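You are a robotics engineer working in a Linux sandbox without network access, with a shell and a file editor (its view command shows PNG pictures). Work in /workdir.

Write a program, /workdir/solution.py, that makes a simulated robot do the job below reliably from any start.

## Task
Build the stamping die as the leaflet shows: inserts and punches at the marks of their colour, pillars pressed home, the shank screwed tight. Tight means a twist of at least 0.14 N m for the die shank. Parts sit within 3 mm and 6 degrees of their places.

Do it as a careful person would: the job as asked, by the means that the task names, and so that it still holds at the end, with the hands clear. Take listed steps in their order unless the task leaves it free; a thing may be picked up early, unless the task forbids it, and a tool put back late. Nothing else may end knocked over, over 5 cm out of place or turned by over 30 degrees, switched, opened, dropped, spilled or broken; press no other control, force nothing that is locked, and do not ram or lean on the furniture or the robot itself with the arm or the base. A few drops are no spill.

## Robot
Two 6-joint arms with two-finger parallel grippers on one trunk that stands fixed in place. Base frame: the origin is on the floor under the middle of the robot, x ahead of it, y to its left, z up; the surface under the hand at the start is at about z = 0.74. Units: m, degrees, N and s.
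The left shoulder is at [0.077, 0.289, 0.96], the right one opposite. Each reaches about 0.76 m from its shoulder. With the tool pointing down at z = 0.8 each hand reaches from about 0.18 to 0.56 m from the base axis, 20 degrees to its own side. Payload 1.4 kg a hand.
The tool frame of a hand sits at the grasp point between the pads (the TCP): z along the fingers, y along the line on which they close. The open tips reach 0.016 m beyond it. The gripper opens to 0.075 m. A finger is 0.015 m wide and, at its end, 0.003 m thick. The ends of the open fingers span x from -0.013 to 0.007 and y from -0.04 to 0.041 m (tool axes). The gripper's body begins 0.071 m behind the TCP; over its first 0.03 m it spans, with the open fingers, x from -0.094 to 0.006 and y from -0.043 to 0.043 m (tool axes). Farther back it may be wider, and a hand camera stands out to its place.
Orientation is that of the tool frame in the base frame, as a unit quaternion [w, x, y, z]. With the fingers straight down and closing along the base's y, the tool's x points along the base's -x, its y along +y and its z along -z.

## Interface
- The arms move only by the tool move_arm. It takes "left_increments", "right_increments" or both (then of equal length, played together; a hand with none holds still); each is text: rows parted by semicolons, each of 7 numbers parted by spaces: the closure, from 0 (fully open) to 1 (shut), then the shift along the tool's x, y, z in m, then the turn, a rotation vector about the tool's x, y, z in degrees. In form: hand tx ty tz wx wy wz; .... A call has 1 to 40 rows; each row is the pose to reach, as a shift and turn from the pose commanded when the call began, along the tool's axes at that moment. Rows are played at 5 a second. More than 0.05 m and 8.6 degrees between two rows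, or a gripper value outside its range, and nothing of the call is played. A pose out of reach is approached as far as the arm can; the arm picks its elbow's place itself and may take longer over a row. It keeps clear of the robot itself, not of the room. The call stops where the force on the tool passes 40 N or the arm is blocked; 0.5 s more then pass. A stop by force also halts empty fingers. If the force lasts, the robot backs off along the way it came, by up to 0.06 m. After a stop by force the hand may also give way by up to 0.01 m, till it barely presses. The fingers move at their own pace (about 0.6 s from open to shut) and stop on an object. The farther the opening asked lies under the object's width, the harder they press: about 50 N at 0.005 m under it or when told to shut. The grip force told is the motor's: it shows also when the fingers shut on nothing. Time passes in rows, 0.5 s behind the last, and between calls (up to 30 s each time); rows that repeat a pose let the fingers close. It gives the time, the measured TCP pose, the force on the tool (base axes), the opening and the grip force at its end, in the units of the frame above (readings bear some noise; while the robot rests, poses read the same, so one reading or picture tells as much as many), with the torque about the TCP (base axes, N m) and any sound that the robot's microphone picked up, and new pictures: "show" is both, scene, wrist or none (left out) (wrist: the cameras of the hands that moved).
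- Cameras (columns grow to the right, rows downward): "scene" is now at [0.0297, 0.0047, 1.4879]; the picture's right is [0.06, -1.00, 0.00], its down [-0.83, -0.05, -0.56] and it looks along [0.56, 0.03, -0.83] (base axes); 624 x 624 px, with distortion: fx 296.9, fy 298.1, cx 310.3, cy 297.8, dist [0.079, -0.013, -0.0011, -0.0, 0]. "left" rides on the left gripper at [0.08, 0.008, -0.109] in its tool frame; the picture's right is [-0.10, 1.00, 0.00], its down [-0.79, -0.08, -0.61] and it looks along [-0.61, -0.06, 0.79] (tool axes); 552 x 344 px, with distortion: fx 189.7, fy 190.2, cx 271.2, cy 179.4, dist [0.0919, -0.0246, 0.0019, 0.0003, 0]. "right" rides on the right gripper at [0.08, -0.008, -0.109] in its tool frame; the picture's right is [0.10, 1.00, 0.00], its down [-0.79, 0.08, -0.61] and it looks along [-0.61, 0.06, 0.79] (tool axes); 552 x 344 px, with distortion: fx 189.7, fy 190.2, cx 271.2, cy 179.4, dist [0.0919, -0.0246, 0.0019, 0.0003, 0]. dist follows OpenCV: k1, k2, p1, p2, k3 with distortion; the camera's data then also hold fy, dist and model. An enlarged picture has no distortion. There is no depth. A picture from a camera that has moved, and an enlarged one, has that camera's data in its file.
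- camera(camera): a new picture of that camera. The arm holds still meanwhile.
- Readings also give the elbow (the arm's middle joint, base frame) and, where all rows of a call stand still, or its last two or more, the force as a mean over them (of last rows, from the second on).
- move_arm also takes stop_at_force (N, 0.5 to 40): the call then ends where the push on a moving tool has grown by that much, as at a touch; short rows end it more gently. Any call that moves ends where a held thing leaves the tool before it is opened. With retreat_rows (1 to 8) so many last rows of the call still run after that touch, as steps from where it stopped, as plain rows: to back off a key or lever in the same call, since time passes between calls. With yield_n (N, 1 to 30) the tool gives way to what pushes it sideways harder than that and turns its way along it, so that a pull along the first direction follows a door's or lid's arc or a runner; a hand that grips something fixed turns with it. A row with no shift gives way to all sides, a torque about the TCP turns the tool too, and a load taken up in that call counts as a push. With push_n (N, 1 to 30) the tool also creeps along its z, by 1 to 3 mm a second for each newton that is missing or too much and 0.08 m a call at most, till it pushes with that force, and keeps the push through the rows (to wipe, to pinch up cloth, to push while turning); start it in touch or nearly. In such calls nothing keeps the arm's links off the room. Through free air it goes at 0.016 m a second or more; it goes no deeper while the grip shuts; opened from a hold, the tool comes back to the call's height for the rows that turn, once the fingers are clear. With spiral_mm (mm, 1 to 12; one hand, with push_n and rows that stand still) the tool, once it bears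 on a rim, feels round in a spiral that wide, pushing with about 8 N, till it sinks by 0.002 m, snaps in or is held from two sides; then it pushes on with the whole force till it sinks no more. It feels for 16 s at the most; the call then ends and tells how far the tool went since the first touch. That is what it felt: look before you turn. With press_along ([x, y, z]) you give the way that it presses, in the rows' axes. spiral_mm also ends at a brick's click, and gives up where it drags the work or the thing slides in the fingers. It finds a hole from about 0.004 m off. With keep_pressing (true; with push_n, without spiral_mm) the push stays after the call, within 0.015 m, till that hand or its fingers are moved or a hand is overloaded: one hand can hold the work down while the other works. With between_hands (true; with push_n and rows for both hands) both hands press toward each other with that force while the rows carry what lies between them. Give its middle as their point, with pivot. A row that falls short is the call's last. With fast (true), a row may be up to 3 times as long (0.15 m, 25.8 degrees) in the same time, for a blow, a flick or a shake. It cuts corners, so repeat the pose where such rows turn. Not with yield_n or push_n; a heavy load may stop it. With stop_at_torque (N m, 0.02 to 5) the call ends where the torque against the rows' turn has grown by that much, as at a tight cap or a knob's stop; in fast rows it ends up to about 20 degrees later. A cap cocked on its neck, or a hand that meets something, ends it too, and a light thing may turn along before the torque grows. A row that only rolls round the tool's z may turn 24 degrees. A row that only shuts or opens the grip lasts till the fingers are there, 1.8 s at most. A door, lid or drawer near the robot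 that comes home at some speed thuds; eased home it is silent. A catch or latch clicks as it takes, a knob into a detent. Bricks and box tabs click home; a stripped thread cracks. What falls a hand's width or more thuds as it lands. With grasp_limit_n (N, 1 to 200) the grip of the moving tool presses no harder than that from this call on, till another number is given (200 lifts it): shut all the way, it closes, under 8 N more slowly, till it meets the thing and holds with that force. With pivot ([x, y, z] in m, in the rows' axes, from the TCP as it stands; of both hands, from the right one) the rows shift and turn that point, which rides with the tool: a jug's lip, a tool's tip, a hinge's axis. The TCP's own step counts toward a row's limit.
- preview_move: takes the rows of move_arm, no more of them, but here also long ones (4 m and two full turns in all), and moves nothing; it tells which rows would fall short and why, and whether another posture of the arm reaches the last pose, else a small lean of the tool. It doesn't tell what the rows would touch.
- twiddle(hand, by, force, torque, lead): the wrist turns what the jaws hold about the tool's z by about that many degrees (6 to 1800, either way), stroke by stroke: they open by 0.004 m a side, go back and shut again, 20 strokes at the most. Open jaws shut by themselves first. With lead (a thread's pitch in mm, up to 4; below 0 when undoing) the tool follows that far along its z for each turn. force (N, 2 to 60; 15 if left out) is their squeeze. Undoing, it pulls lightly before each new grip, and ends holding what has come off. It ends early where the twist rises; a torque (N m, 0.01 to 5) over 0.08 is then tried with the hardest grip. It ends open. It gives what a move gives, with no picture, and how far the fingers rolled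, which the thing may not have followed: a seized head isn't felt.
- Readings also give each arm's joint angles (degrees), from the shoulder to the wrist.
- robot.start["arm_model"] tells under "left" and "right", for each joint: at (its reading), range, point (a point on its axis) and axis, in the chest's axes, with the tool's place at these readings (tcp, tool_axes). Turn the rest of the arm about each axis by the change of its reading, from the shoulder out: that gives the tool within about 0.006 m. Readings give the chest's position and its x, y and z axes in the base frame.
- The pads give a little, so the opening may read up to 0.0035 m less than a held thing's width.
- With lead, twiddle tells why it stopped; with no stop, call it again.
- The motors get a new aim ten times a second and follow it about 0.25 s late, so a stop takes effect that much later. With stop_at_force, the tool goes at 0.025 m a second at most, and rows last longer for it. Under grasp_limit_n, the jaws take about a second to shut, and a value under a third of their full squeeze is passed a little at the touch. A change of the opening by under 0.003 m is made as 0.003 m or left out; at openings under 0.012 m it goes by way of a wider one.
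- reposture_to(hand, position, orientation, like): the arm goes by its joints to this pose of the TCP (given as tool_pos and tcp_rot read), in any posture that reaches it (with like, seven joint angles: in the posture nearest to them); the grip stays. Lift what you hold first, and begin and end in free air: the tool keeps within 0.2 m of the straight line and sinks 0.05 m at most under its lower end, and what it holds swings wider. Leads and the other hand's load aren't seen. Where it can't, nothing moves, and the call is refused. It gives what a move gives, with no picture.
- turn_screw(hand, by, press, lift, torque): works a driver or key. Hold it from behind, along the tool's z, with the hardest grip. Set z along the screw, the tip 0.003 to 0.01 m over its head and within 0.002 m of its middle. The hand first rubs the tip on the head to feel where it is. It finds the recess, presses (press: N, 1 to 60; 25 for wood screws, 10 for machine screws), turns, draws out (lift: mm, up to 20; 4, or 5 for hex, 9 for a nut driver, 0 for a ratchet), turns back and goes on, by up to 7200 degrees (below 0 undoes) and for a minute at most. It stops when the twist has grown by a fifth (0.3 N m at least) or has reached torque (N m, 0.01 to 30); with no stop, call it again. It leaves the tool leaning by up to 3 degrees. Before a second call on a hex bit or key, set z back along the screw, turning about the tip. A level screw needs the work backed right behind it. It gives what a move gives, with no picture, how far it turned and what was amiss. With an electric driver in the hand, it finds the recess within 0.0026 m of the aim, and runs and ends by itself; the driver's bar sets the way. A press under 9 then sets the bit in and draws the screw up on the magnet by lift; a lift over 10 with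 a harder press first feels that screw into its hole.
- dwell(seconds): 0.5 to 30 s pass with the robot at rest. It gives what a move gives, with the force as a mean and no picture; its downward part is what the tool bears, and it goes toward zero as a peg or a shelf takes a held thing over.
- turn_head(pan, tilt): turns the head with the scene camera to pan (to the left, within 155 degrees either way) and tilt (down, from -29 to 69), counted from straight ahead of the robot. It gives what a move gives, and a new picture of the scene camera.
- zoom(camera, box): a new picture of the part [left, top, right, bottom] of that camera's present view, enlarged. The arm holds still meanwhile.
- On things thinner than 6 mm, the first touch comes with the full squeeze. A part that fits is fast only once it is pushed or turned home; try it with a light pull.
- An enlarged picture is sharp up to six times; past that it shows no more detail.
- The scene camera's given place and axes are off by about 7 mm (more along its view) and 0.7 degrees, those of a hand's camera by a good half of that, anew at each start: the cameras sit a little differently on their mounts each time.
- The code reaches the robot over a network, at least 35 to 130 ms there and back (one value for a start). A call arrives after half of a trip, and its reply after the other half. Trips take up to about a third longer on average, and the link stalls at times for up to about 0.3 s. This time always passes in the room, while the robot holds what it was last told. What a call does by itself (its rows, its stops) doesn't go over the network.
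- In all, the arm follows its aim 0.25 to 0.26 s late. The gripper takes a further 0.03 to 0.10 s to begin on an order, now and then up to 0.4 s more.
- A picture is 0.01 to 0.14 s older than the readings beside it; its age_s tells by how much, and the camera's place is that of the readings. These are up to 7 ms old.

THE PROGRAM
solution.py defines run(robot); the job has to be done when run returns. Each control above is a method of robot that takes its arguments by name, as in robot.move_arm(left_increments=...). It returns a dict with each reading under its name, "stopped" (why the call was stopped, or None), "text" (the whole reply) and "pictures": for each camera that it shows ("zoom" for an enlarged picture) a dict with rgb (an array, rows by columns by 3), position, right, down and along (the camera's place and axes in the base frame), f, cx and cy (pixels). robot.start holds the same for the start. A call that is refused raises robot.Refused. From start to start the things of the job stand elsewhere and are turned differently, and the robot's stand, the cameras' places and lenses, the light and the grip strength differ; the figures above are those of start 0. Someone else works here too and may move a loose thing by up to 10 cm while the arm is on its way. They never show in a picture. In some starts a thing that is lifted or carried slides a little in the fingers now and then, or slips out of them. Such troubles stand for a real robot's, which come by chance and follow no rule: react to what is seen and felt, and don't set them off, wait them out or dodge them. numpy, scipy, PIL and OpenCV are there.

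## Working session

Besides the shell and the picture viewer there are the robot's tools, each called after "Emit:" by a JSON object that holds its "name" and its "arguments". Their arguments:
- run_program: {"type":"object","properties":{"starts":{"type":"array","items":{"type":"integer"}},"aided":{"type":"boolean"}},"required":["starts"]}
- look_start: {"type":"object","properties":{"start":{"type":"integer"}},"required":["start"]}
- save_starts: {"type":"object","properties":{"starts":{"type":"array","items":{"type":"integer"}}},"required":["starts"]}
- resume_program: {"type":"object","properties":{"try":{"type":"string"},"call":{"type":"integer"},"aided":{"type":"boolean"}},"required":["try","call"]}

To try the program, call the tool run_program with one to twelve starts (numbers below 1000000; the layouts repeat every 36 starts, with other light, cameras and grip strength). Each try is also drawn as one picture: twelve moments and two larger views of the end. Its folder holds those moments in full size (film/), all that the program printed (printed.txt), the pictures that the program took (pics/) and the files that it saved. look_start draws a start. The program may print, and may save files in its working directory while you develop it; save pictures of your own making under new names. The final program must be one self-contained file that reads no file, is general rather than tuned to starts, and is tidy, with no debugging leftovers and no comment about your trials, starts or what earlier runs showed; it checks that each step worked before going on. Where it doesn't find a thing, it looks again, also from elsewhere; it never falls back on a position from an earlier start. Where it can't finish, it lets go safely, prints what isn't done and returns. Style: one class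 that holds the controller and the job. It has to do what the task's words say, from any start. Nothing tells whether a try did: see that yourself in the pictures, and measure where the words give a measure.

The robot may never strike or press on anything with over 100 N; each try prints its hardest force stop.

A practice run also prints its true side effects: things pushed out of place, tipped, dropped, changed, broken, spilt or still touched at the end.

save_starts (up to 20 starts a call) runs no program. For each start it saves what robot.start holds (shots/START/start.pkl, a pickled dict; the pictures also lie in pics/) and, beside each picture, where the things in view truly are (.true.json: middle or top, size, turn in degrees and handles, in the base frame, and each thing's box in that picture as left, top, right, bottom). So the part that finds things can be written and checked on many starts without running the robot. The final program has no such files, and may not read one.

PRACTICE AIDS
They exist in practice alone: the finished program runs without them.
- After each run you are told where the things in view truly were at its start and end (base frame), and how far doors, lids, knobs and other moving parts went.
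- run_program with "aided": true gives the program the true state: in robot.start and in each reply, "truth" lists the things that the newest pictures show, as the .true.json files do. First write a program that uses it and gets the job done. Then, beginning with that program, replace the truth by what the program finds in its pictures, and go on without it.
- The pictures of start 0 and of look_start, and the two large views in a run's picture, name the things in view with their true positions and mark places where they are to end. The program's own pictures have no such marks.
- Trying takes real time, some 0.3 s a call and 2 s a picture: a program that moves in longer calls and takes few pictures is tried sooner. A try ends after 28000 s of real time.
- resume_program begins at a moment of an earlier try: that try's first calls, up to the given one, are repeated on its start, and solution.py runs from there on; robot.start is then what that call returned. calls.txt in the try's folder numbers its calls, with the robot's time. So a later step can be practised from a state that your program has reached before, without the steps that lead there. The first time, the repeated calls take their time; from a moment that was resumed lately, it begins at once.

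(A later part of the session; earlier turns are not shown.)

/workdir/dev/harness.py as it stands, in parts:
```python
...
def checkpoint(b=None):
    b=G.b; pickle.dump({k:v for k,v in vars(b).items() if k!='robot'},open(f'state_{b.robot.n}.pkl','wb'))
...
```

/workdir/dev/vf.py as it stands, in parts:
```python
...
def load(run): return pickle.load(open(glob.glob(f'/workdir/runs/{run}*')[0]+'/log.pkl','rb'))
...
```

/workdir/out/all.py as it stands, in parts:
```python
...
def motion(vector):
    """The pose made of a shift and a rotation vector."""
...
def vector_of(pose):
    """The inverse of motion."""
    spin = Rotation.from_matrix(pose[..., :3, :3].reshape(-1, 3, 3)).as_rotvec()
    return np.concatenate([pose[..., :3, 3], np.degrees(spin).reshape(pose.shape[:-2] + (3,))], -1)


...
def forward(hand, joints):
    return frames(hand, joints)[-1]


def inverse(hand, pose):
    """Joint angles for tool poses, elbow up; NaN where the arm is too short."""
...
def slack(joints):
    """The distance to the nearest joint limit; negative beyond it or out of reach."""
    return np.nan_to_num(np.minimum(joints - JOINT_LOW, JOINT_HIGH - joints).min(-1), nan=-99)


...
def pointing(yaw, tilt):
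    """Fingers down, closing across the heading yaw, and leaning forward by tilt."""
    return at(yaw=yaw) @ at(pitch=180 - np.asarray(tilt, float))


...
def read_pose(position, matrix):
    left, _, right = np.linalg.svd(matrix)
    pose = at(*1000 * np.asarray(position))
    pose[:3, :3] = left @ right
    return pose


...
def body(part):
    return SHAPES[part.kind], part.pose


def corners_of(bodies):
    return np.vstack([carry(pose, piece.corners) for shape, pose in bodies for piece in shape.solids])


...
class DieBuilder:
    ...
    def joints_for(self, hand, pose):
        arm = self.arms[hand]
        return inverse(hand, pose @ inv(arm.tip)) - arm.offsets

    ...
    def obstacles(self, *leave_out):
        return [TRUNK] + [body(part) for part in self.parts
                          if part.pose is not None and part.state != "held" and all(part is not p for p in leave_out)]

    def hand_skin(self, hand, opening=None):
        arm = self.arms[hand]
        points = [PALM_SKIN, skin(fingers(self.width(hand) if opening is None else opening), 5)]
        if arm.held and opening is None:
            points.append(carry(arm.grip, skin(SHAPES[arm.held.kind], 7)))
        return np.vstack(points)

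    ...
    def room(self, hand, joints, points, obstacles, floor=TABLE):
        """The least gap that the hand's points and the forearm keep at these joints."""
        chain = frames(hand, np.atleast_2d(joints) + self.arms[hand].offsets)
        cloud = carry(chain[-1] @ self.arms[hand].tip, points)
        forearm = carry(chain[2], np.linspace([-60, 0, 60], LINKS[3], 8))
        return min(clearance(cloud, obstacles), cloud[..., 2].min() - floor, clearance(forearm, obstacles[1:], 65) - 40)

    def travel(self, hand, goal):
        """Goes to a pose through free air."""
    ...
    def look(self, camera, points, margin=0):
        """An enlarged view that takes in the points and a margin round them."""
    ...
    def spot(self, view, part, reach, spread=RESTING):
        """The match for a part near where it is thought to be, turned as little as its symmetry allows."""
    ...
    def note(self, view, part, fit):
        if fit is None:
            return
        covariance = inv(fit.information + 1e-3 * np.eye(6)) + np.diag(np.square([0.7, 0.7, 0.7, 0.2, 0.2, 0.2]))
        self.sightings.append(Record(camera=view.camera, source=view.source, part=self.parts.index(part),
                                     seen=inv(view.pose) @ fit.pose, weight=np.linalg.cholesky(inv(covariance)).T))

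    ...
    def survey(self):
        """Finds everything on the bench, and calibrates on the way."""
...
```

View /workdir/start0/pics/000_scene.png

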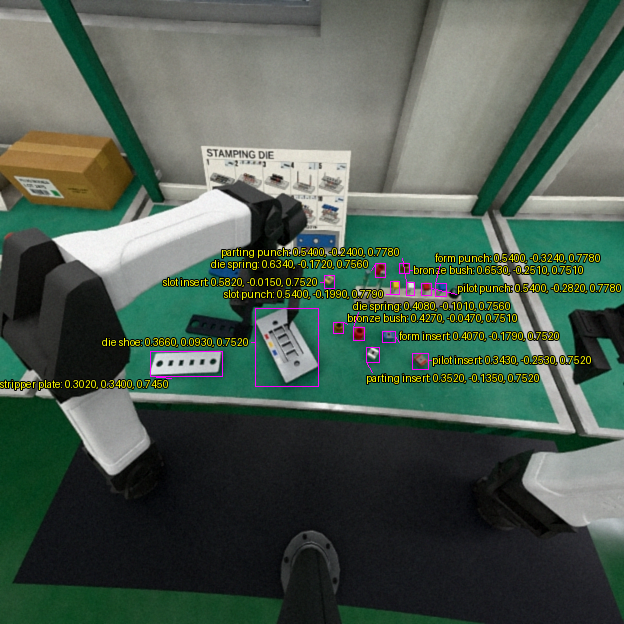

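```bash
cd /workdir; ls out pics runs; dev/tt 017 | tail -50; ls runs/001*/pics | head -20
```

```text
out:
005_start0.pkl
005_start3.pkl
T010.npy
all.py
cal0.npy
m.png
m1.png
m2.png
r.png
r2.png

pics:

runs:
002_start1
003_start0
004_start0
005_start0
005_start3
006_start0
007_start0
008_start0
008_start1
008_start2
008_start3
008_start4
008_start5
008_start6
008_start7
008_start8
009_start0
010_start0
011_start0
012_start0
013_start0
014_start0
015_start0
016_start0
017_start0
[92 t228 f9] find_closely yellow insert [-0.7 1.3 -1.2 -0.1 0.1 -0.1] [(0.9), (0.89), (0.9), (0.89)]
[96 t233 f9] grasp yellow insert w 24.2
[99 t238 f10] see_grip [ 0. -0.8 0.8 0. 0.3 -0.1] s0.85
[99 t238 f11] see_die [-2.1 -2.6 -0.7 0. 0. 0.1] s0.87
[105 t245 f11] glide [ 0.3 -0.7 2.3] C 50.4
[105 t245 f11] enter True
[106 t246 f11] glide [ 0.2 -0.6 2.4] C 41.6
[107 t247 f11] lean [-0. -0. -4.] [348.5 10.6 781.2] [1.1, 1.4, 6.2]
[108 t248 f11] lean [0. 0. 0.] [348.6 10.4 781.7] [1.2, 1.1, 1.4]
[112 t252 f12] see_die [-0.6 1.8 0.4 0.1 0. -0.2] s0.80
[112 t252 f13] inspect yellow insert 0.67 [-0.4 0.1 0.7 0. -0.2 -0.1] s0.78
[112 t252 f13] plan blue insert right cost 0.65 tilt 0 open 43 early 0
[114 t255 f16] find_closely blue insert [-2.3 0.1 -0.5 -0.1 0.1 -0.5] [(0.91), (0.91), (0.91)]
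[117 t260 f16] grasp blue insert w 24.2
[120 t264 f17] see_grip [-0.8 -0.7 0.8 -0. 0.7 0.1] s0.86
[120 t264 f18] see_die [ 2.3 -1.2 -0.5 0. -0.3 0.3] s0.79
[123 t268 f18] glide [ 1. -0.1 -2.6] C 46.6
[123 t268 f18] enter True
[124 t269 f18] glide [0.6 0.1 1.6] C 41.9
[125 t270 f18] lean [-0. -0. -4.] [328.2 -2.9 781.4] [0.6, 1.6, 3.6]
[126 t271 f18] lean [0. 0. 0.] [327.9 -2.7 781.9] [0.3, 0.2, 0.6]
[130 t274 f19] see_die [-1.2 1. 0.6 0. 0.2 -0.1] s0.79
[130 t274 f20] inspect blue insert 0.28 [ 0.2 -0.4 0.3 0.1 0.1 0. ] s0.81
[130 t274 f20] plan grey insert right cost 0.66 tilt 0 open 43 early 0
[132 t278 f24] find_closely grey insert [-0.4 -0.8 1.1 0. 0.1 -0.4] [(0.81), (0.81), (0.81), (0.81)]
[135 t282 f24] grasp grey insert w 24.2
[138 t287 f25] see_grip [-2.8 -0.8 0.7 0. 0.8 0.1] s0.90
[138 t287 f26] see_die [ 0. -2. -0.2 0.1 -0. 0.2] s0.76
[144 t293 f26] glide [-0.7 0.5 0.4] C 50.0
[144 t293 f26] enter True
[145 t294 f26] glide [-0.5 -0. 1.8] C 42.5
[146 t296 f26] lean [-0. -0. -4.] [302.2 -15.3 782. ] [1.3, 0.6, 6.3]
[147 t296 f26] lean [0. 0. 0.] [301.8 -15. 782.8] [0.5, -1.0, -0.2]
[151 t300 f27] see_die [-0.5 0.2 0.2 -0.1 -0.1 -0. ] s0.73
[151 t300 f28] inspect grey insert -0.46 [-0.3 0.2 -0.5 -0. -0.1 -0. ] s0.70
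[151 t300 f28] plan guide left cost 4.29 tilt 10 open 28 early 8
[157 t323 f32] find_closely guide [ 0.8 -0.3 1.5 0.4 0.1 0.1] [(0.86), (0.86), (0.86), (0.85)]
[161 t329 f32] grasp guide w 9.6
[165 t340 f33] see_grip [ 0.5 0.2 2.3 0.6 -1.6 0.1] s0.82
[165 t340 f34] see_die [ 4.5 3.4 1.9 -0.3 0.1 -0.2] s0.66
[169 t345 f34] glide [ 0.4 -0.5 1.2] C 57.3
[169 t345 f34] enter True
[170 t346 f34] glide [-0.1 -0.1 0.8] C 55.9
[174 t350 f35] see_die [-2.4 -0.6 0.2 -0.1 0.2 0.3] s0.64
[174 t350 f36] inspect guide 2.8 [ 0.7 0. 2.8 0. 0.2 -0. ] s0.78
[174 t350 f36] plan guide left cost 2.49 tilt 45 open 28 early 0
[174 t350 f36] plan guide left cost 1.11 tilt 0 open 28 early 8
[176 t356 f40] find_closely guide [ 9.7 -1.2 -1.1 0.1 -0. 0.9] [(0.63), (0.63), (0.63), (0.64)]
[177 t358 f40] !! glide a straight move leaves the arm's reach
state_112.pkl state_130.pkl state_151.pkl state_174.pkl state_177.pkl ls: cannot access 'runs/001*/pics': No such file or directory
```

```bash
cd /workdir; ls runs/017_start0 runs/017_start0/film; python3 -c "
import json,glob
for s in (0,1,3,4,5):
  for f in glob.glob(f'shots/{s}/pics/*scene.true.json'):
    d=json.load(open(f))
    for t in (d if isinstance(d,list) else d.get('things',d)):
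        if 'guide' in t['name'] or s==0: print(s,t)
"
```

```text
runs/017_start0:
calls.txt
film
film.png
log.pkl
pics
printed.txt
solution.py
state_112.pkl
state_130.pkl
state_151.pkl
state_174.pkl
state_177.pkl
trace.txt

runs/017_start0/film:
00_169s.png
01_180s.png
02_203s.png
03_218s.png
04_230s.png
05_242s.png
06_269s.png
07_283s.png
08_299s.png
09_317s.png
10_356s.png
11_358s.png
0 {'name': 'die shoe', 'centre': [0.366, 0.093, 0.752], 'size': [0.196, 0.092, 0.024], 'yaw': -148.0, 'tilt': 0, 'foot_top_z': [0.74, 0.764], 'box': [255, 308, 318, 386]}
0 {'name': 'strip guide', 'centre': [0.702, 0.436, 0.754], 'size': [0.1, 0.01, 0.028], 'yaw': 39.0, 'tilt': 0, 'foot_top_z': [0.74, 0.768]}
0 {'name': 'die spring', 'centre': [0.634, -0.172, 0.756], 'size': [0.026, 0.026, 0.032], 'yaw': -119.0, 'tilt': 0, 'foot_top_z': [0.74, 0.772], 'box': [375, 263, 385, 277]}
0 {'name': 'bronze bush', 'centre': [0.427, -0.047, 0.751], 'size': [0.028, 0.028, 0.022], 'yaw': 161.0, 'tilt': 0, 'foot_top_z': [0.74, 0.762], 'box': [333, 322, 343, 333]}
0 {'name': 'strip guide', 'centre': [0.591, 0.126, 0.754], 'size': [0.1, 0.01, 0.028], 'yaw': 46.0, 'tilt': 0, 'foot_top_z': [0.74, 0.768]}
0 {'name': 'die spring', 'centre': [0.408, -0.101, 0.756], 'size': [0.026, 0.026, 0.032], 'yaw': 20.0, 'tilt': 0, 'foot_top_z': [0.74, 0.772], 'box': [353, 327, 364, 340]}
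0 {'name': 'bronze bush', 'centre': [0.653, -0.251, 0.751], 'size': [0.028, 0.028, 0.022], 'yaw': -141.0, 'tilt': 0, 'foot_top_z': [0.74, 0.762], 'box': [399, 263, 409, 273]}
0 {'name': 'pilot insert', 'centre': [0.343, -0.253, 0.752], 'size': [0.021, 0.025, 0.025], 'yaw': 129.0, 'tilt': 0, 'foot_top_z': [0.74, 0.765], 'box': [412, 353, 428, 369]}
0 {'name': 'pilot punch', 'centre': [0.54, -0.282, 0.778], 'size': [0.015, 0.019, 0.067], 'yaw': -90.0, 'tilt': 0, 'foot_top_z': [0.745, 0.812], 'box': [421, 283, 431, 295]}
0 {'name': 'slot insert', 'centre': [0.582, -0.015, 0.752], 'size': [0.021, 0.025, 0.025], 'yaw': 54.0, 'tilt': 0, 'foot_top_z': [0.74, 0.765], 'box': [324, 275, 334, 288]}
0 {'name': 'slot punch', 'centre': [0.54, -0.199, 0.779], 'size': [0.015, 0.019, 0.067], 'yaw': -90.0, 'tilt': 1, 'foot_top_z': [0.745, 0.812], 'box': [390, 281, 399, 294]}
0 {'name': 'form insert', 'centre': [0.407, -0.179, 0.752], 'size': [0.021, 0.025, 0.025], 'yaw': 7.0, 'tilt': 0, 'foot_top_z': [0.74, 0.765], 'box': [382, 331, 395, 342]}
0 {'name': 'form punch', 'centre': [0.54, -0.324, 0.778], 'size': [0.015, 0.019, 0.067], 'yaw': -90.0, 'tilt': 0, 'foot_top_z': [0.745, 0.812], 'box': [435, 283, 446, 296]}
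0 {'name': 'parting insert', 'centre': [0.352, -0.135, 0.752], 'size': [0.021, 0.025, 0.025], 'yaw': -119.0, 'tilt': 0, 'foot_top_z': [0.74, 0.765], 'box': [366, 347, 379, 362]}
0 {'name': 'parting punch', 'centre': [0.54, -0.24, 0.778], 'size': [0.015, 0.019, 0.067], 'yaw': -90.0, 'tilt': 0, 'foot_top_z': [0.745, 0.812], 'box': [406, 282, 414, 295]}
0 {'name': 'stripper plate', 'centre': [0.302, 0.34, 0.745], 'size': [0.166, 0.056, 0.01], 'yaw': -85.0, 'tilt': 0, 'foot_top_z': [0.74, 0.75], 'box': [150, 351, 222, 376]}
1 {'name': 'strip guide', 'centre': [0.662, 0.494, 0.754], 'size': [0.1, 0.01, 0.028], 'yaw': 152.0, 'tilt': 0, 'foot_top_z': [0.74, 0.768], 'box': [245, 177, 267, 197]}
1 {'name': 'strip guide', 'centre': [0.485, 0.233, 0.754], 'size': [0.1, 0.01, 0.028], 'yaw': 100.0, 'tilt': 0, 'foot_top_z': [0.74, 0.768], 'box': [287, 234, 313, 244]}
3 {'name': 'strip guide', 'centre': [0.446, 0.175, 0.754], 'size': [0.1, 0.01, 0.028], 'yaw': 155.0, 'tilt': 0, 'foot_top_z': [0.74, 0.768], 'box': [256, 277, 263, 287]}
3 {'name': 'strip guide', 'centre': [0.582, 0.358, 0.754], 'size': [0.1, 0.01, 0.028], 'yaw': 50.0, 'tilt': 0, 'foot_top_z': [0.74, 0.768], 'box': [197, 225, 220, 246]}
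4 {'name': 'strip guide', 'centre': [0.365, 0.432, 0.754], 'size': [0.1, 0.01, 0.028], 'yaw': 163.0, 'tilt': 0, 'foot_top_z': [0.74, 0.768], 'box': [175, 284, 198, 314]}
4 {'name': 'strip guide', 'centre': [0.574, 0.165, 0.754], 'size': [0.1, 0.01, 0.028], 'yaw': 115.0, 'tilt': 0, 'foot_top_z': [0.74, 0.768]}
5 {'name': 'strip guide', 'centre': [0.527, 0.334, 0.754], 'size': [0.1, 0.01, 0.028], 'yaw': -126.0, 'tilt': 0, 'foot_top_z': [0.74, 0.768], 'box': [190, 256, 215, 277]}
5 {'name': 'strip guide', 'centre': [0.538, 0.483, 0.754], 'size': [0.1, 0.01, 0.028], 'yaw': 20.0, 'tilt': 0, 'foot_top_z': [0.74, 0.768], 'box': [151, 249, 162, 279]}
```

View /workdir/runs/017_start0/film.png

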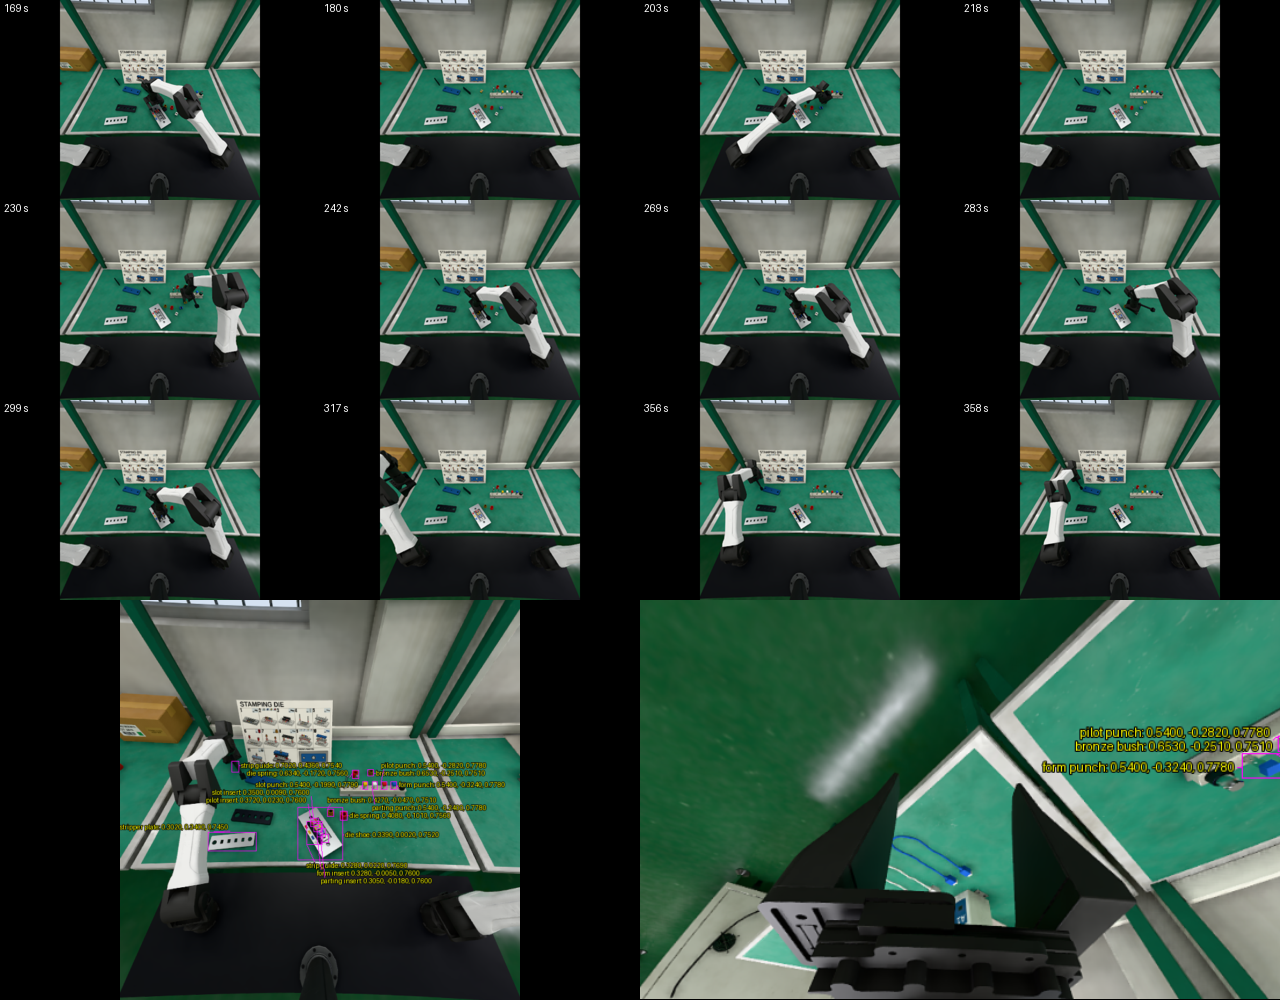

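```bash
cd /workdir/dev; python3 vf.py 017 32 33 35 35r; cat ../runs/017_start0/trace.txt | sed -n '/plan guide left cost 4.29/,$p'; tail -30 ../runs/017_start0/calls.txt | cut -c1-200
```

```text
[151 t300 f28] plan guide left cost 4.29 tilt 10 open 28 early 8
[157 t323 f32] find_closely guide [ 0.8 -0.3  1.5  0.4  0.1  0.1] [np.float64(0.86), np.float64(0.86), np.float64(0.86), np.float64(0.85)]
[158 t325 f32] glide   [ 0.5 -0.7  2.6]  53.8
[159 t327 f32] glide   [-0.4 -0.1 -2.7]  34.7
[160 t328 f32] glide   [ 0.6  0.2 -0.3]  37.1
[161 t329 f32] grasp guide w 9.6
[162 t330 f32] glide   [-0.  -2.   2.6]  51.6
[165 t340 f33] see_grip [ 0.5  0.2  2.3  0.6 -1.6  0.1] s0.82
[165 t340 f34] see_die [ 4.5  3.4  1.9 -0.3  0.1 -0.2] s0.66
[166 t342 f34] glide   [ 0.1  0.4 -0.6]  70.5
[167 t343 f34] glide   [ 1.2 -0.  -0.8]  65.3
[168 t344 f34] glide   [-0.2  0.  -0.3]  65.8
[169 t345 f34] glide   [ 0.4 -0.5  1.2] C 57.3
[169 t345 f34] enter True
[170 t346 f34] glide   [-0.1 -0.1  0.8] C 55.9
[172 t349 f34] glide   [ 0.5  0.4 -0.8]  87.1
[174 t350 f35] see_die [-2.4 -0.6  0.2 -0.1  0.2  0.3] s0.64
[174 t350 f36] inspect guide 2.8 [ 0.7  0.   2.8  0.   0.2 -0. ] s0.78
[174 t350 f36] plan guide left cost 2.49 tilt 45 open 28 early 0
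[174 t350 f36] plan guide left cost 1.11 tilt 0 open 28 early 8
[176 t356 f40] find_closely guide [ 9.7 -1.2 -1.1  0.1 -0.   0.9] [np.float64(0.63), np.float64(0.63), np.float64(0.63), np.float64(0.64)]
[177 t358 f40] glide   [-0.6 -0.2  1.1]  45.1
[177 t358 f40] !! glide a straight move leaves the arm's reach
148 297.4 s move_arm
149 299.0 s move_arm
150 300.4 s move_arm
151 300.4 s zoom
152 306.1 s move_arm
153 311.4 s move_arm
154 316.8 s move_arm
155 322.2 s move_arm
156 323.4 s move_arm
157 323.4 s zoom
158 325.2 s move_arm
159 326.6 s move_arm
160 327.6 s move_arm
161 328.6 s move_arm
162 329.9 s move_arm
163 335.4 s move_arm
164 340.5 s move_arm
165 340.6 s zoom
166 341.9 s move_arm
167 342.9 s move_arm
168 344.0 s move_arm
169 345.4 s move_arm
170 346.3 s move_arm
171 347.6 s move_arm
172 349.2 s move_arm
173 350.3 s move_arm
174 350.4 s zoom
175 356.0 s move_arm
176 356.0 s zoom
177 358.1 s move_arm
```

View /workdir/out/m.png

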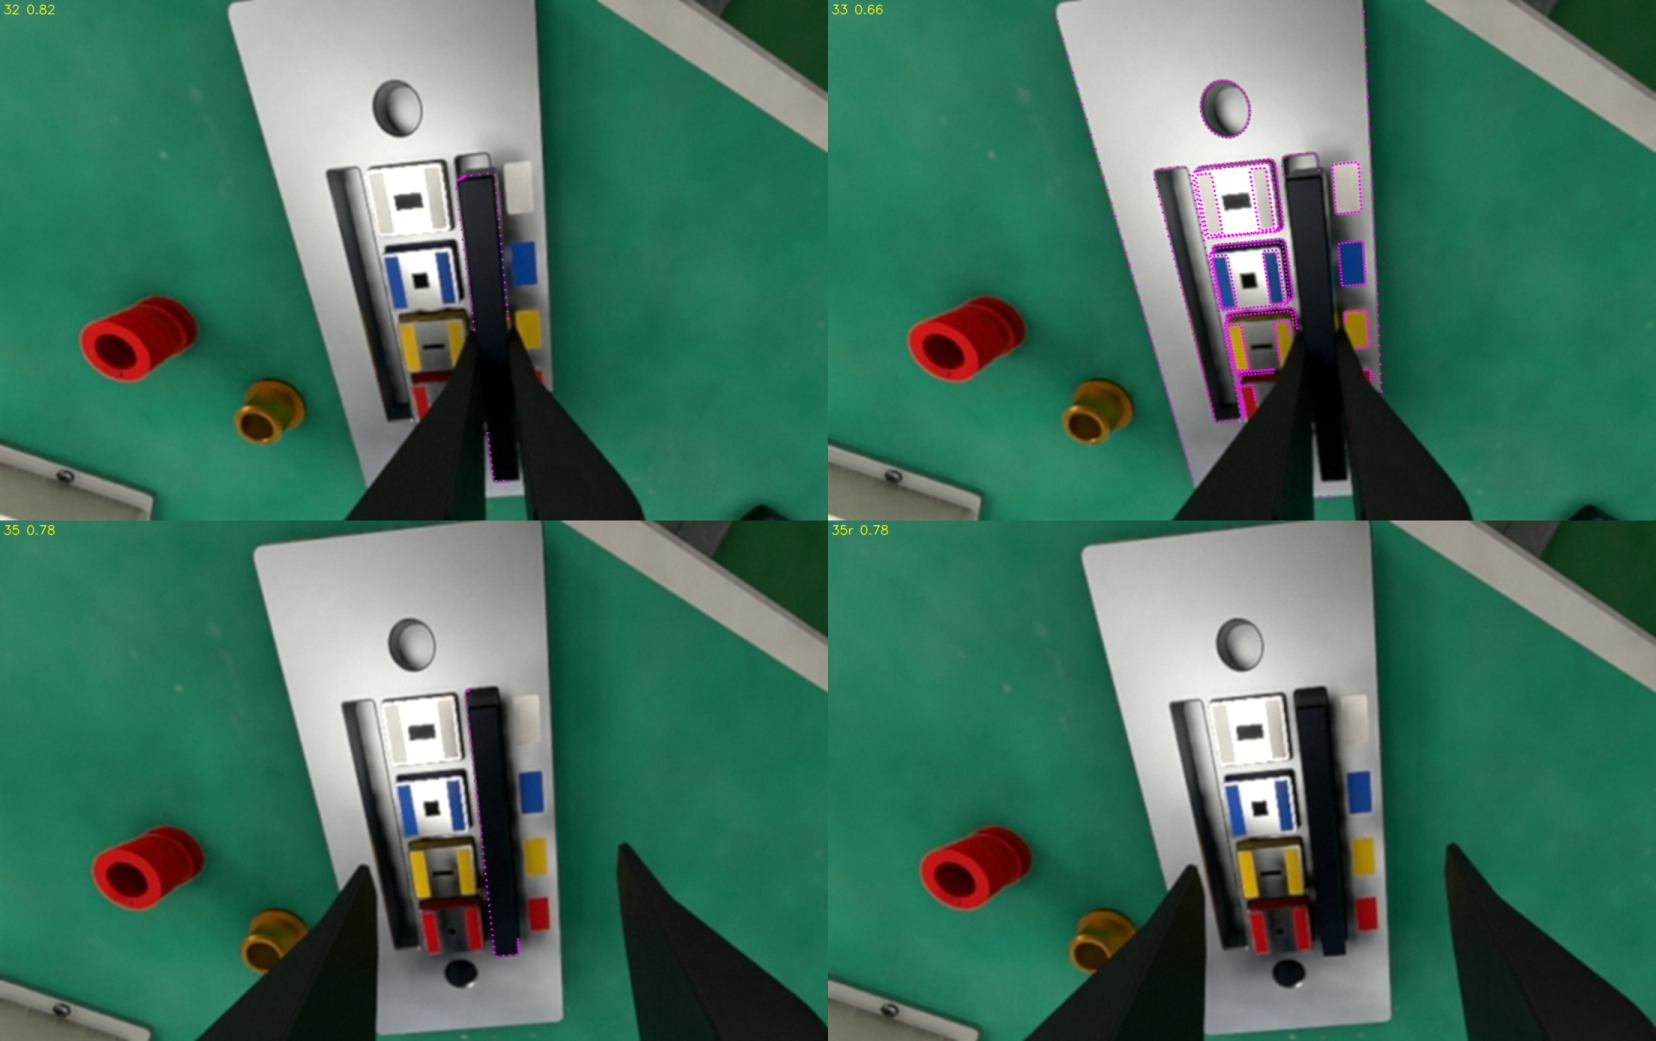

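```bash
cd /workdir; cat > dev/cfg.py <<'E'
def main(b):
    b.survey(); checkpoint()
    for hand,sh in SHOULDERS.items():
        b.use(hand)
        P=[p for p in b.parts if p.pose is not None and p.kind in ('shoe','stripper','holder','top plate','spring','bush','red insert','blue insert','yellow insert','grey insert')]
        P=[p for p in P if norm(p.pose[:2,3]-sh[:2])<680]
        P.sort(key=lambda p:norm(p.pose[:2,3]-sh[:2]))
        idx=sorted(set(np.linspace(0,len(P)-1,6).round().astype(int)))
        for i in idx:
            p=P[i]
            for tilt in (0,40):
                opts=[(t,be) for t in sorted(range(-10,51,5),key=lambda t:abs(t-tilt)) for be in (0,40,-40)]
                for t,be in opts:
                    r=p.pose[:3,3]-sh
                    pose=at(*(p.pose[:3,3]+[0,0,35]))@pointing(np.degrees(np.arctan2(r[1],r[0]))+be,t)@at(z=-50)
                    j=b.joints_for(hand,pose)
                    if slack(j)>3 and b.room(hand,j,b.hand_skin(hand),b.obstacles(),TABLE+10)>15: break
                else: continue
                b.travel(hand,pose)
                view=b.look(hand,corners_of([body(p)]),18)
                fit=b.spot(view,p,22,(4,4,5,.7,.7,4))
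                if fit:
                    b.note(view,p,fit); say(hand,p.kind,round(norm(r[:2])),t,be,vector_of(inv(p.pose)@fit.pose).round(1),fit.support)
E
```

```text
(no output)
```

Emit:
{"name": "run_program", "arguments": {"starts": [0,1,3]}}

```text
start 0: the program ran to its end; ended at 164 s after 65 calls; force stops 0; side effects: none; picture: runs/018_start0/film.png
truly, at the start (base frame, m): die shoe middle [0.366, 0.093, 0.752], turned -148.0 degrees; strip guide middle [0.702, 0.436, 0.754], turned 39.0 degrees; die spring middle [0.634, -0.172, 0.756], turned -119.0 degrees; bronze bush middle [0.427, -0.047, 0.751], turned 161.0 degrees; strip guide middle [0.591, 0.126, 0.754], turned 46.0 degrees; die spring middle [0.408, -0.101, 0.756], turned 20.0 degrees; bronze bush middle [0.653, -0.251, 0.751], turned -141.0 degrees; pilot insert middle [0.343, -0.253, 0.752], turned 129.0 degrees; pilot punch middle [0.54, -0.282, 0.778], turned -90.0 degrees; slot insert middle [0.582, -0.015, 0.752], turned 54.0 degrees; slot punch middle [0.54, -0.199, 0.779], turned -90.0 degrees; form insert middle [0.407, -0.179, 0.752], turned 7.0 degrees; form punch middle [0.54, -0.324, 0.778], turned -90.0 degrees; parting insert middle [0.352, -0.135, 0.752], turned -119.0 degrees; parting punch middle [0.54, -0.24, 0.778], turned -90.0 degrees; stripper plate middle [0.302, 0.34, 0.745], turned -85.0 degrees
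truly, at the end (base frame, m): die shoe middle [0.366, 0.093, 0.752], turned -148.0 degrees; strip guide middle [0.702, 0.436, 0.754], turned 39.0 degrees; bronze bush middle [0.427, -0.047, 0.751], turned 161.0 degrees; strip guide middle [0.591, 0.126, 0.754], turned 46.0 degrees; die spring middle [0.408, -0.101, 0.756], turned 20.0 degrees; bronze bush middle [0.653, -0.251, 0.751], turned -141.0 degrees; pilot insert middle [0.343, -0.253, 0.752], turned 129.0 degrees; pilot punch middle [0.54, -0.282, 0.778], turned -90.0 degrees; slot insert middle [0.582, -0.015, 0.752], turned 54.0 degrees; slot punch middle [0.54, -0.199, 0.779], turned -90.0 degrees; form insert middle [0.407, -0.179, 0.752], turned 7.0 degrees; form punch middle [0.54, -0.324, 0.778], turned -90.0 degrees; parting insert middle [0.352, -0.135, 0.752], turned -119.0 degrees; parting punch middle [0.54, -0.24, 0.778], turned -90.0 degrees; stripper plate middle [0.302, 0.34, 0.745], turned -85.0 degrees; punch plate middle [0.407, 0.287, 0.745], turned -97.0 degrees
[41 t120 f159] left stripper 244 0 0 [-0.2  0.8 -0.4  0.1 -0.6 -0.2] 0.88
[44 t129 f162] left stripper 244 50 40 [-0.3 -1.1  0.7 -0.5 -0.   0.1] 0.84
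[47 t139 f166] left shoe 369 0 0 [ 1.6  0.6  0.6  0.1  0.  -0. ] 0.82
[49 t145 f170] left shoe 369 40 0 [-0.7  0.9  1.4  0.5 -0.1  0.8] 0.71
[52 t154 f174] left grey insert 525 10 0 [-1.8  1.2  7.9 -0.3  0.2 -0.2] 0.8
[55 t156 f178] left grey insert 525 40 0 [-1.1  0.8  8.2 -0.2  0.1 -0.4] 0.81
[57 t158 f182] left spring 533 15 0 [ 0.1 -1.1  3.7 -0.4 -0.3  3.5] 0.84
[60 t160 f186] left spring 533 40 0 [ 1.6 -1.   4.1 -0.4 -0.3 10.2] 0.84
[62 t161 f190] left blue insert 594 25 0 [2.7 0.1 6.9 0.5 0.1 1.6] 0.86
[64 t163 f194] left blue insert 594 40 0 [ 1.2 -1.6  6.7  0.4  0.   1.7] 0.86
Traceback (most recent call last):
  File "/workdir/dev/harness.py", line 60, in run
    try: cfg['main'](b)
         ~~~~~~~~~~~^^^
  File "<string>", line 20, in main
  File "/workdir/out/all.py", line 818, in look
    box = [int(value) for value in np.r_[middle - half, middle + half].round()]
           ~~~^^^^^^^
ValueError: cannot convert float NaN to integer
[65 t164 f194] real 98 cpu 32

start 1: the program ran to its end; ended at 237 s after 86 calls; force stops 0; side effects: none; picture: runs/018_start1/film.png
truly, at the start (base frame, m): die shoe middle [0.322, 0.267, 0.752], turned -132.0 degrees; strip guide middle [0.662, 0.494, 0.754], turned 152.0 degrees; die spring middle [0.409, -0.076, 0.756], turned 137.0 degrees; bronze bush middle [0.42, -0.208, 0.751], turned 131.0 degrees; strip guide middle [0.485, 0.233, 0.754], turned 100.0 degrees; die spring middle [0.562, -0.047, 0.756], turned -124.0 degrees; bronze bush middle [0.31, -0.103, 0.751], turned -151.0 degrees; pilot insert middle [0.276, 0.006, 0.752], turned 126.0 degrees; pilot punch middle [0.49, -0.132, 0.778], turned -90.0 degrees; slot insert middle [0.303, 0.081, 0.752], turned -50.0 degrees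; slot punch middle [0.49, -0.049, 0.779], turned -90.0 degrees; form insert middle [0.562, -0.13, 0.752], turned -32.0 degrees; form punch middle [0.49, -0.174, 0.778], turned -90.0 degrees; parting insert middle [0.411, 0.04, 0.752], turned 51.0 degrees; parting punch middle [0.49, -0.09, 0.778], turned -90.0 degrees; stripper plate middle [0.249, 0.51, 0.745], turned -75.0 degrees
truly, at the end (base frame, m): die shoe middle [0.322, 0.267, 0.752], turned -132.0 degrees; strip guide middle [0.662, 0.494, 0.754], turned 152.0 degrees; die spring middle [0.409, -0.076, 0.756], turned 137.0 degrees; bronze bush middle [0.42, -0.208, 0.751], turned 131.0 degrees; strip guide middle [0.485, 0.233, 0.754], turned 100.0 degrees; die spring middle [0.562, -0.047, 0.756], turned -124.0 degrees; bronze bush middle [0.31, -0.103, 0.751], turned -151.0 degrees; pilot insert middle [0.276, 0.006, 0.752], turned 126.0 degrees; pilot punch middle [0.49, -0.132, 0.778], turned -90.0 degrees; slot insert middle [0.303, 0.081, 0.752], turned -50.0 degrees; slot punch middle [0.49, -0.049, 0.779], turned -90.0 degrees; form insert middle [0.562, -0.13, 0.752], turned -32.0 degrees; form punch middle [0.49, -0.174, 0.778], turned -90.0 degrees; parting insert middle [0.411, 0.04, 0.752], turned 51.0 degrees; parting punch middle [0.49, -0.09, 0.778], turned -90.0 degrees; stripper plate middle [0.249, 0.51, 0.745], turned -75.0 degrees
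[39 t114 f158] left shoe 264 0 0 [ 1.7  0.7 -0.2 -0.2  0.  -0. ] 0.82
[41 t118 f162] left shoe 264 35 -40 [-1.1 -1.3  0.2 -0.3 -0.1 -0.1] 0.7
[43 t123 f165] left yellow insert 328 0 0 [ 1.1  7.3  3.5 -0.  -0.1  2.6] 0.93
[45 t128 f169] left yellow insert 328 40 -40 [1.6 2.1 3.1 0.4 0.4 2.6] 0.94
[48 t136 f172] left holder 385 0 0 [ 3.9 -0.2  2.1  0.4 -1.   0. ] 0.72
[50 t141 f176] left holder 385 40 0 [ 1.9 -3.   2.3  0.1 -0.5 -0.5] 0.84
[53 t150 f179] left top plate 477 0 0 [-2.1  0.8  0.6  0.2 -0.4 -0.4] 0.85
[56 t158 f183] left top plate 477 40 0 [ 0.4 -1.4  0.9 -0.3 -0.3 -0.2] 0.83
[60 t174 f187] right bush 320 0 0 [-0.8  0.3  0.1 -0.4  0.3 14.1] 0.7
[62 t179 f191] right bush 320 40 40 [  1.3   1.8  -1.    0.1   0.3 -16.3] 0.8
[64 t184 f195] right red insert 376 0 0 [ 1.3  1.5  0.8 -0.1  0.1 -0.1] 0.88
[66 t188 f199] right red insert 376 40 40 [-0.3 -0.7  0.3  0.3 -0.2 -0.2] 0.92
[68 t193 f203] right spring 418 0 0 [-0.9 -0.7 -1.3 -0.1  0.3 16.8] 0.91
[70 t198 f207] right spring 418 40 0 [ 1.7  2.7 -2.2 -0.1  0.2 -7.9] 0.78
[73 t207 f211] right grey insert 491 5 -40 [-2.   2.4  1.7 -0.1  0.3  1.3] 0.84
[76 t214 f215] right grey insert 491 40 0 [ 0.3  1.1 -0.4  0.2 -0.1  1.3] 0.7
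[79 t222 f219] right blue insert 535 15 0 [ 2.   1.8 -0.1 -0.3 -0.2 -0. ] 0.87
[81 t226 f221] right blue insert 535 30 0 [ 2.5  0.4  0.3 -0.3  0.   0.1] 0.87
[84 t233 f224] right shoe 626 30 0 [ 0.  -0.9  0.1 -0.1  0.  -0. ] 0.77
[86 t236 f228] right shoe 626 40 0 [-1.4 -2.   0.8 -0.2  0.1 -0.1] 0.75
[86 t236 f228] real 125 cpu 34

start 3: the program ran to its end; ended at 267 s after 95 calls; force stops 0; side effects: none; picture: runs/018_start3/film.png
truly, at the start (base frame, m): die shoe middle [0.454, -0.01, 0.752], turned -83.0 degrees; strip guide middle [0.446, 0.175, 0.754], turned 155.0 degrees; die spring middle [0.626, -0.225, 0.756], turned 119.0 degrees; bronze bush middle [0.622, -0.336, 0.751], turned 124.0 degrees; strip guide middle [0.582, 0.358, 0.754], turned 50.0 degrees; die spring middle [0.277, -0.053, 0.756], turned 137.0 degrees; bronze bush middle [0.236, -0.373, 0.751], turned -6.0 degrees; pilot insert middle [0.268, -0.186, 0.752], turned 170.0 degrees; pilot punch middle [0.49, -0.332, 0.778], turned -90.0 degrees; slot insert middle [0.385, -0.161, 0.752], turned -89.0 degrees; slot punch middle [0.49, -0.249, 0.779], turned -90.0 degrees; form insert middle [0.287, -0.31, 0.752], turned 125.0 degrees; form punch middle [0.49, -0.374, 0.778], turned -90.0 degrees; parting insert middle [0.423, -0.223, 0.752], turned 49.0 degrees; parting punch middle [0.49, -0.29, 0.778], turned -90.0 degrees; stripper plate middle [0.296, 0.107, 0.745], turned -64.0 degrees
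truly, at the end (base frame, m): die shoe middle [0.454, -0.01, 0.752], turned -83.0 degrees; strip guide middle [0.446, 0.175, 0.754], turned 155.0 degrees; die spring middle [0.626, -0.225, 0.756], turned 119.0 degrees; bronze bush middle [0.622, -0.336, 0.751], turned 124.0 degrees; strip guide middle [0.582, 0.358, 0.754], turned 50.0 degrees; die spring middle [0.277, -0.053, 0.756], turned 137.0 degrees; bronze bush middle [0.236, -0.373, 0.751], turned -6.0 degrees; pilot insert middle [0.268, -0.186, 0.752], turned 170.0 degrees; pilot punch middle [0.49, -0.332, 0.778], turned -90.0 degrees; slot insert middle [0.385, -0.161, 0.752], turned -89.0 degrees; slot punch middle [0.49, -0.249, 0.779], turned -90.0 degrees; form insert middle [0.287, -0.31, 0.752], turned 125.0 degrees; form punch middle [0.49, -0.374, 0.778], turned -90.0 degrees; parting insert middle [0.423, -0.223, 0.752], turned 49.0 degrees; parting punch middle [0.49, -0.29, 0.778], turned -90.0 degrees; stripper plate middle [0.296, 0.107, 0.745], turned -64.0 degrees
[39 t124 f155] left holder 272 0 0 [ 1.8  0.9 -1.3  0.8 -0.9 -0.2] 0.71
[41 t128 f159] left holder 272 40 40 [ 2.7  0.3 -2.2  0.1 -0.4 -0.2] 0.79
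[44 t137 f163] left spring 415 0 0 [ -2.3   2.4   1.9  -0.2   0.1 -16.6] 0.89
[46 t141 f167] left spring 415 40 -40 [-2.8  2.5 -0.2 -0.2  0.6 10.2] 0.78
[49 t150 f170] left top plate 420 0 0 [ 1.8 -0.6 -0.1  0.9 -0.5  0.1] 0.86
[51 t155 f174] left top plate 420 40 0 [-0.5 -0.2 -1.7  0.3 -0.2  0.2] 0.8
[54 t164 f178] left red insert 530 15 0 [ 3.3 -1.8  6.1  0.5 -0.1 -2.7] 0.93
[56 t168 f182] left red insert 530 40 -40 [ 1.7 -4.1  3.9  0.4 -0.3 -2.6] 0.93
[58 t173 f186] left yellow insert 564 20 0 [2.4 1.1 5.7 0.2 0.4 2.8] 0.9
[60 t177 f190] left yellow insert 564 40 0 [3.6 3.  4.8 0.2 0.6 3. ] 0.95
[62 t182 f194] left blue insert 653 35 0 [ 3.4  3.5  8.4  0.9  0.5 -0.2] 0.93
[64 t185 f198] left blue insert 653 40 0 [3.2 0.6 8.6 1.  0.6 0.1] 0.93
[69 t204 f202] right bush 188 0 0 [ -3.1  -3.1   0.   -0.6   0.5 -41.5] 0.74
[71 t205 f206] right bush 188 0 0 [ -3.4  -3.2  -0.   -0.8   0.4 -55.7] 0.72
[73 t211 f210] right red insert 233 0 0 [ 0.3  0.4  1.1  0.2 -0.2 -2.4] 0.85
[76 t218 f214] right red insert 233 35 40 [-2.1  1.1 -0.9 -0.1 -0.4 -2.8] 0.96
[78 t223 f218] right yellow insert 349 0 0 [-0.7  1.5  1.7  0.2  0.3  2.7] 0.83
[80 t228 f222] right yellow insert 349 40 0 [-0.7 -0.1  0.7  0.1 -0.   2.3] 0.91
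[82 t233 f225] right grey insert 367 0 0 [-3.2 -1.   1.  -0.1  0.2 -0. ] 0.93
[84 t238 f229] right grey insert 367 40 0 [ 0.  -0.3  0.   0.1  0.2 -0.1] 0.84
[87 t248 f233] right shoe 485 0 40 [ 0.7  0.8  0.7 -0.1  0.1 -0. ] 0.8
[90 t256 f237] right shoe 485 40 0 [-1.3  3.1  0.3 -0.1  0.2 -0.5] 0.69
[93 t264 f241] right spring 568 25 40 [  0.6  -1.2  -3.4  -0.3  -0.1 -13.7] 0.85
[95 t267 f245] right spring 568 35 40 [  1.4  -1.4  -3.2  -0.3  -0.3 -32.9] 0.8
[95 t267 f245] real 131 cpu 35
```

```bash
cd /workdir/dev; cat > s7.py <<'E'
from vf import *
L=load('018_start0')
for d in L['log'][-3:]:
    print(d['n'],d['call'],d.get('stopped'),d['left_joint angles'],d['right_joint angles'],d['aims'],d['left_tool_pos'],d['left_tcp_rot'],d['text'][:300])
E
python3 s7.py; ls ../runs/018_start0
```

```text
63 move_arm None [56.6, 75.9, 0.0, 16.5, 79.2, 91.0, 0.6] [-72.9, 13.7, 0.0, 83.9, 81.2, 89.4, -24.4] {'left': array([-52.73,  65.14,  41.19,  47.63,   0.15,  -0.49]), 'right': array([-73.11,  13.72,  83.83,  81.24,  -0.78, -24.44])} [0.3451, -0.129, 0.8298] [0.069, 0.468, 0.881, -0.028] time_s: 162.6
left_tool_pos: [0.3451, -0.129, 0.8298]
left_tcp_rot: [0.069, 0.468, 0.881, -0.028]
left_contact_force: [0.2, -0.4, -0.5]
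left_torque: [0.03, 0.01, 0.02]
left_opening: 0.0749
left_gripper_force: 0.0
left_joint angles: [56.6, 75.9, 0.0, 16.5, 79.2, 91.0, 0.6]
left_elbow: [0.212, 0.069, 
calls.txt
film
film.png
log.pkl
pics
printed.txt
solution.py
state_38.pkl
state_65.pkl
trace.txtTraceback (most recent call last):
  File "/workdir/dev/s7.py", line 4, in <module>
    print(d['n'],d['call'],d.get('stopped'),d['left_joint angles'],d['right_joint angles'],d['aims'],d['left_tool_pos'],d['left_tcp_rot'],d['text'][:300])
                                            ~^^^^^^^^^^^^^^^^^^^^^
KeyError: 'left_joint angles'
```

```bash
cd /workdir/dev; cat > s7.py <<'E'
from vf import *
L=load('018_start0')
for d in L['log'][48:]:
    if d['call']=='move_arm': print(d['n'],d.get('stopped'),d['left_joint angles'],d['aims']['left'],len(list(d['args'].values())[0].split(';')),d['time_s'],[l for l in d['text'].split('\n') if not l.startswith(('left_','right_','time','chest','head'))])
E
python3 s7.py
```

```text
50 None [50.2, 54.5, 0.0, 59.4, 48.9, 90.7, 0.6] [-34.68   8.44 146.91 -15.11  -0.29  -0.5 ] 24 150.7 ["left joints allow a turn about the tool's z of: [120.0, -120.0]"]
51 None [56.4, 75.0, 0.0, 20.4, 75.3, 90.8, 0.6] [-50.75  53.9   62.33  46.62  -0.71  -0.82] 13 153.8 ["left joints allow a turn about the tool's z of: [120.0, -120.0]"]
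53 None [56.4, 75.4, 0.0, 18.6, 75.9, 90.9, 0.6] [-56.86  70.95  30.63  69.49  -0.78  -0.87] 24 155.0 ["left hand out of reach, approached as far as the arm can: row 1 (row 1: the arm can't take that pose from this posture; short by 0.011 m and 1.0 degrees)", "left joints allow a turn about the tool's z of: [120.0, -120.0]"]
54 None [56.4, 63.5, 0.0, 41.2, 63.4, 90.9, 0.5] [-56.89  36.24 100.63   3.83  -0.32  -0.85] 4 156.4 ["left joints allow a turn about the tool's z of: [120.0, -120.0]"]
56 None [56.3, 74.7, 0.0, 19.1, 76.2, 90.8, 0.5] [-56.9   33.51 106.46  -1.33  -0.31  -0.84] 8 157.7 ["left hand out of reach, approached as far as the arm can: row 1 (row 1: the arm can't take that pose from this posture; short by 0.011 m and 3.0 degrees)", "left joints allow a turn about the tool's z of: [20.0, -20.0]"]
58 None [56.5, 74.9, 0.0, 18.4, 76.7, 90.8, 0.5] [-49.41  59.4   49.04  55.2   -0.15  -0.5 ] 24 158.8 ["left hand out of reach, approached as far as the arm can: row 1 (row 1: the arm can't take that pose from this posture; short by 0.023 m and 3.0 degrees)", "left joints allow a turn about the tool's z of: [20.0, -20.0]"]
59 None [56.2, 62.7, 0.0, 42.8, 63.1, 91.0, 0.5] [-48.18  37.57  98.15   5.03  -0.07  -0.51] 4 160.2 ["left joints allow a turn about the tool's z of: [120.0, -120.0]"]
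61 None [56.6, 75.8, 0.0, 16.7, 78.5, 90.9, 0.5] [-47.69  34.88 104.05  -0.29  -0.04  -0.51] 9 161.4 ["left hand out of reach, approached as far as the arm can: row 1 (row 1: the arm can't take that pose from this posture; short by 0.009 m and 2.0 degrees)", "left joints allow a turn about the tool's z of: [120.0, -120.0]"]
63 None [56.6, 75.9, 0.0, 16.5, 79.2, 91.0, 0.6] [-52.73  65.14  41.19  47.63   0.15  -0.49] 23 162.6 ["left hand out of reach, approached as far as the arm can: row 1 (row 1: the arm can't take that pose from this posture; short by 0.014 m and 4.0 degrees)", "left joints allow a turn about the tool's z of: [120.0, -120.0]"]
65 None [56.8, 76.0, 0.0, 16.8, 79.2, 91.0, 0.6] [-52.73  46.53  82.89   9.22   0.32  -0.48] 13 163.8 ["left hand out of reach, approached as far as the arm can: row 1 (row 1: the arm can't take that pose from this posture; short by 0.008 m and 6.0 degrees)", "left joints allow a turn about the tool's z of: [120.0, -120.0]"]
```

```bash
cd /workdir/dev; cat > s7.py <<'E'
from vf import *
def rt(d,h):
    return read_pose(d[h+'_tool_pos'],Rotation.from_quat(np.roll(d[h+'_tcp_rot'],-1)).as_matrix())
for run in ('018_start0','018_start1','018_start3'):
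  L=load(run)['log']
  if run[-1]=='0': L=L[:52]
  for h in SHOULDERS:
    D=[(d['n'],n['aims'][h],rt(d,h)) for d,n in zip(L,L[1:]) if h+'_increments' in d['args'] and len(d['args'][h+'_increments'].split(';'))<24]
    A=np.array([forward(h,d[1]) for d in D]); Q=np.array([inverse(h,d[2]) for d in D])
    c=at(300,0,900)
    def res(e): return np.nan_to_num(inverse(h,c@motion(e)@inv(c)@A)-Q,nan=5).ravel()
    r=least_squares(res,np.zeros(6),loss='soft_l1',f_scale=.3)
    print(run,h,len(D),'E',r.x,'rms before',res(np.zeros(6)).reshape(-1,6).std(0),'after',res(r.x).reshape(-1,6).std(0),res(r.x).reshape(-1,6).mean(0))
E
python3 s7.py
```

```text
018_start0 left 11 E [ 5.87 -1.97  6.17 -0.38 -0.46  0.41] rms before [0.26 1.44 3.24 1.98 0.14 0.22] after [0.29 0.47 1.1  0.96 0.22 0.41] [-0.04  0.13 -0.58  0.12  0.12 -0.44]
018_start0 right 6 E [-0.95  1.09  0.39  0.05 -0.03  0.17] rms before [0.2  0.23 0.29 0.16 0.17 0.25] after [0.21 0.24 0.22 0.12 0.17 0.26] [ 0.02  0.16 -0.08 -0.09 -0.08  0.16]
018_start1 left 13 E [ 0.01 -0.08 -0.04  0.04  0.04 -0.  ] rms before [0.2  0.24 0.17 0.22 0.21 0.24] after [0.2  0.26 0.17 0.22 0.21 0.24] [-0.01 -0.01  0.04 -0.03  0.04 -0.04]
018_start1 right 18 E [0.4  0.14 0.36 0.04 0.03 0.01] rms before [0.17 0.36 0.41 0.34 0.27 0.23] after [0.15 0.36 0.42 0.35 0.27 0.22] [-0.01  0.05 -0.   -0.15 -0.03 -0.06]
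018_start3 left 19 E [-0.24  0.84 -0.52  0.02  0.06 -0.13] rms before [0.17 0.57 0.89 0.65 0.17 0.29] after [0.13 0.44 0.62 0.54 0.18 0.25] [-0.    0.    0.03 -0.04 -0.    0.13]
018_start3 right 18 E [-0.08  0.32 -0.19 -0.06  0.13  0.  ] rms before [0.17 0.38 0.59 0.46 0.17 0.19] after [0.17 0.39 0.53 0.44 0.17 0.19] [-0.   -0.    0.07 -0.07 -0.04 -0.03]
```

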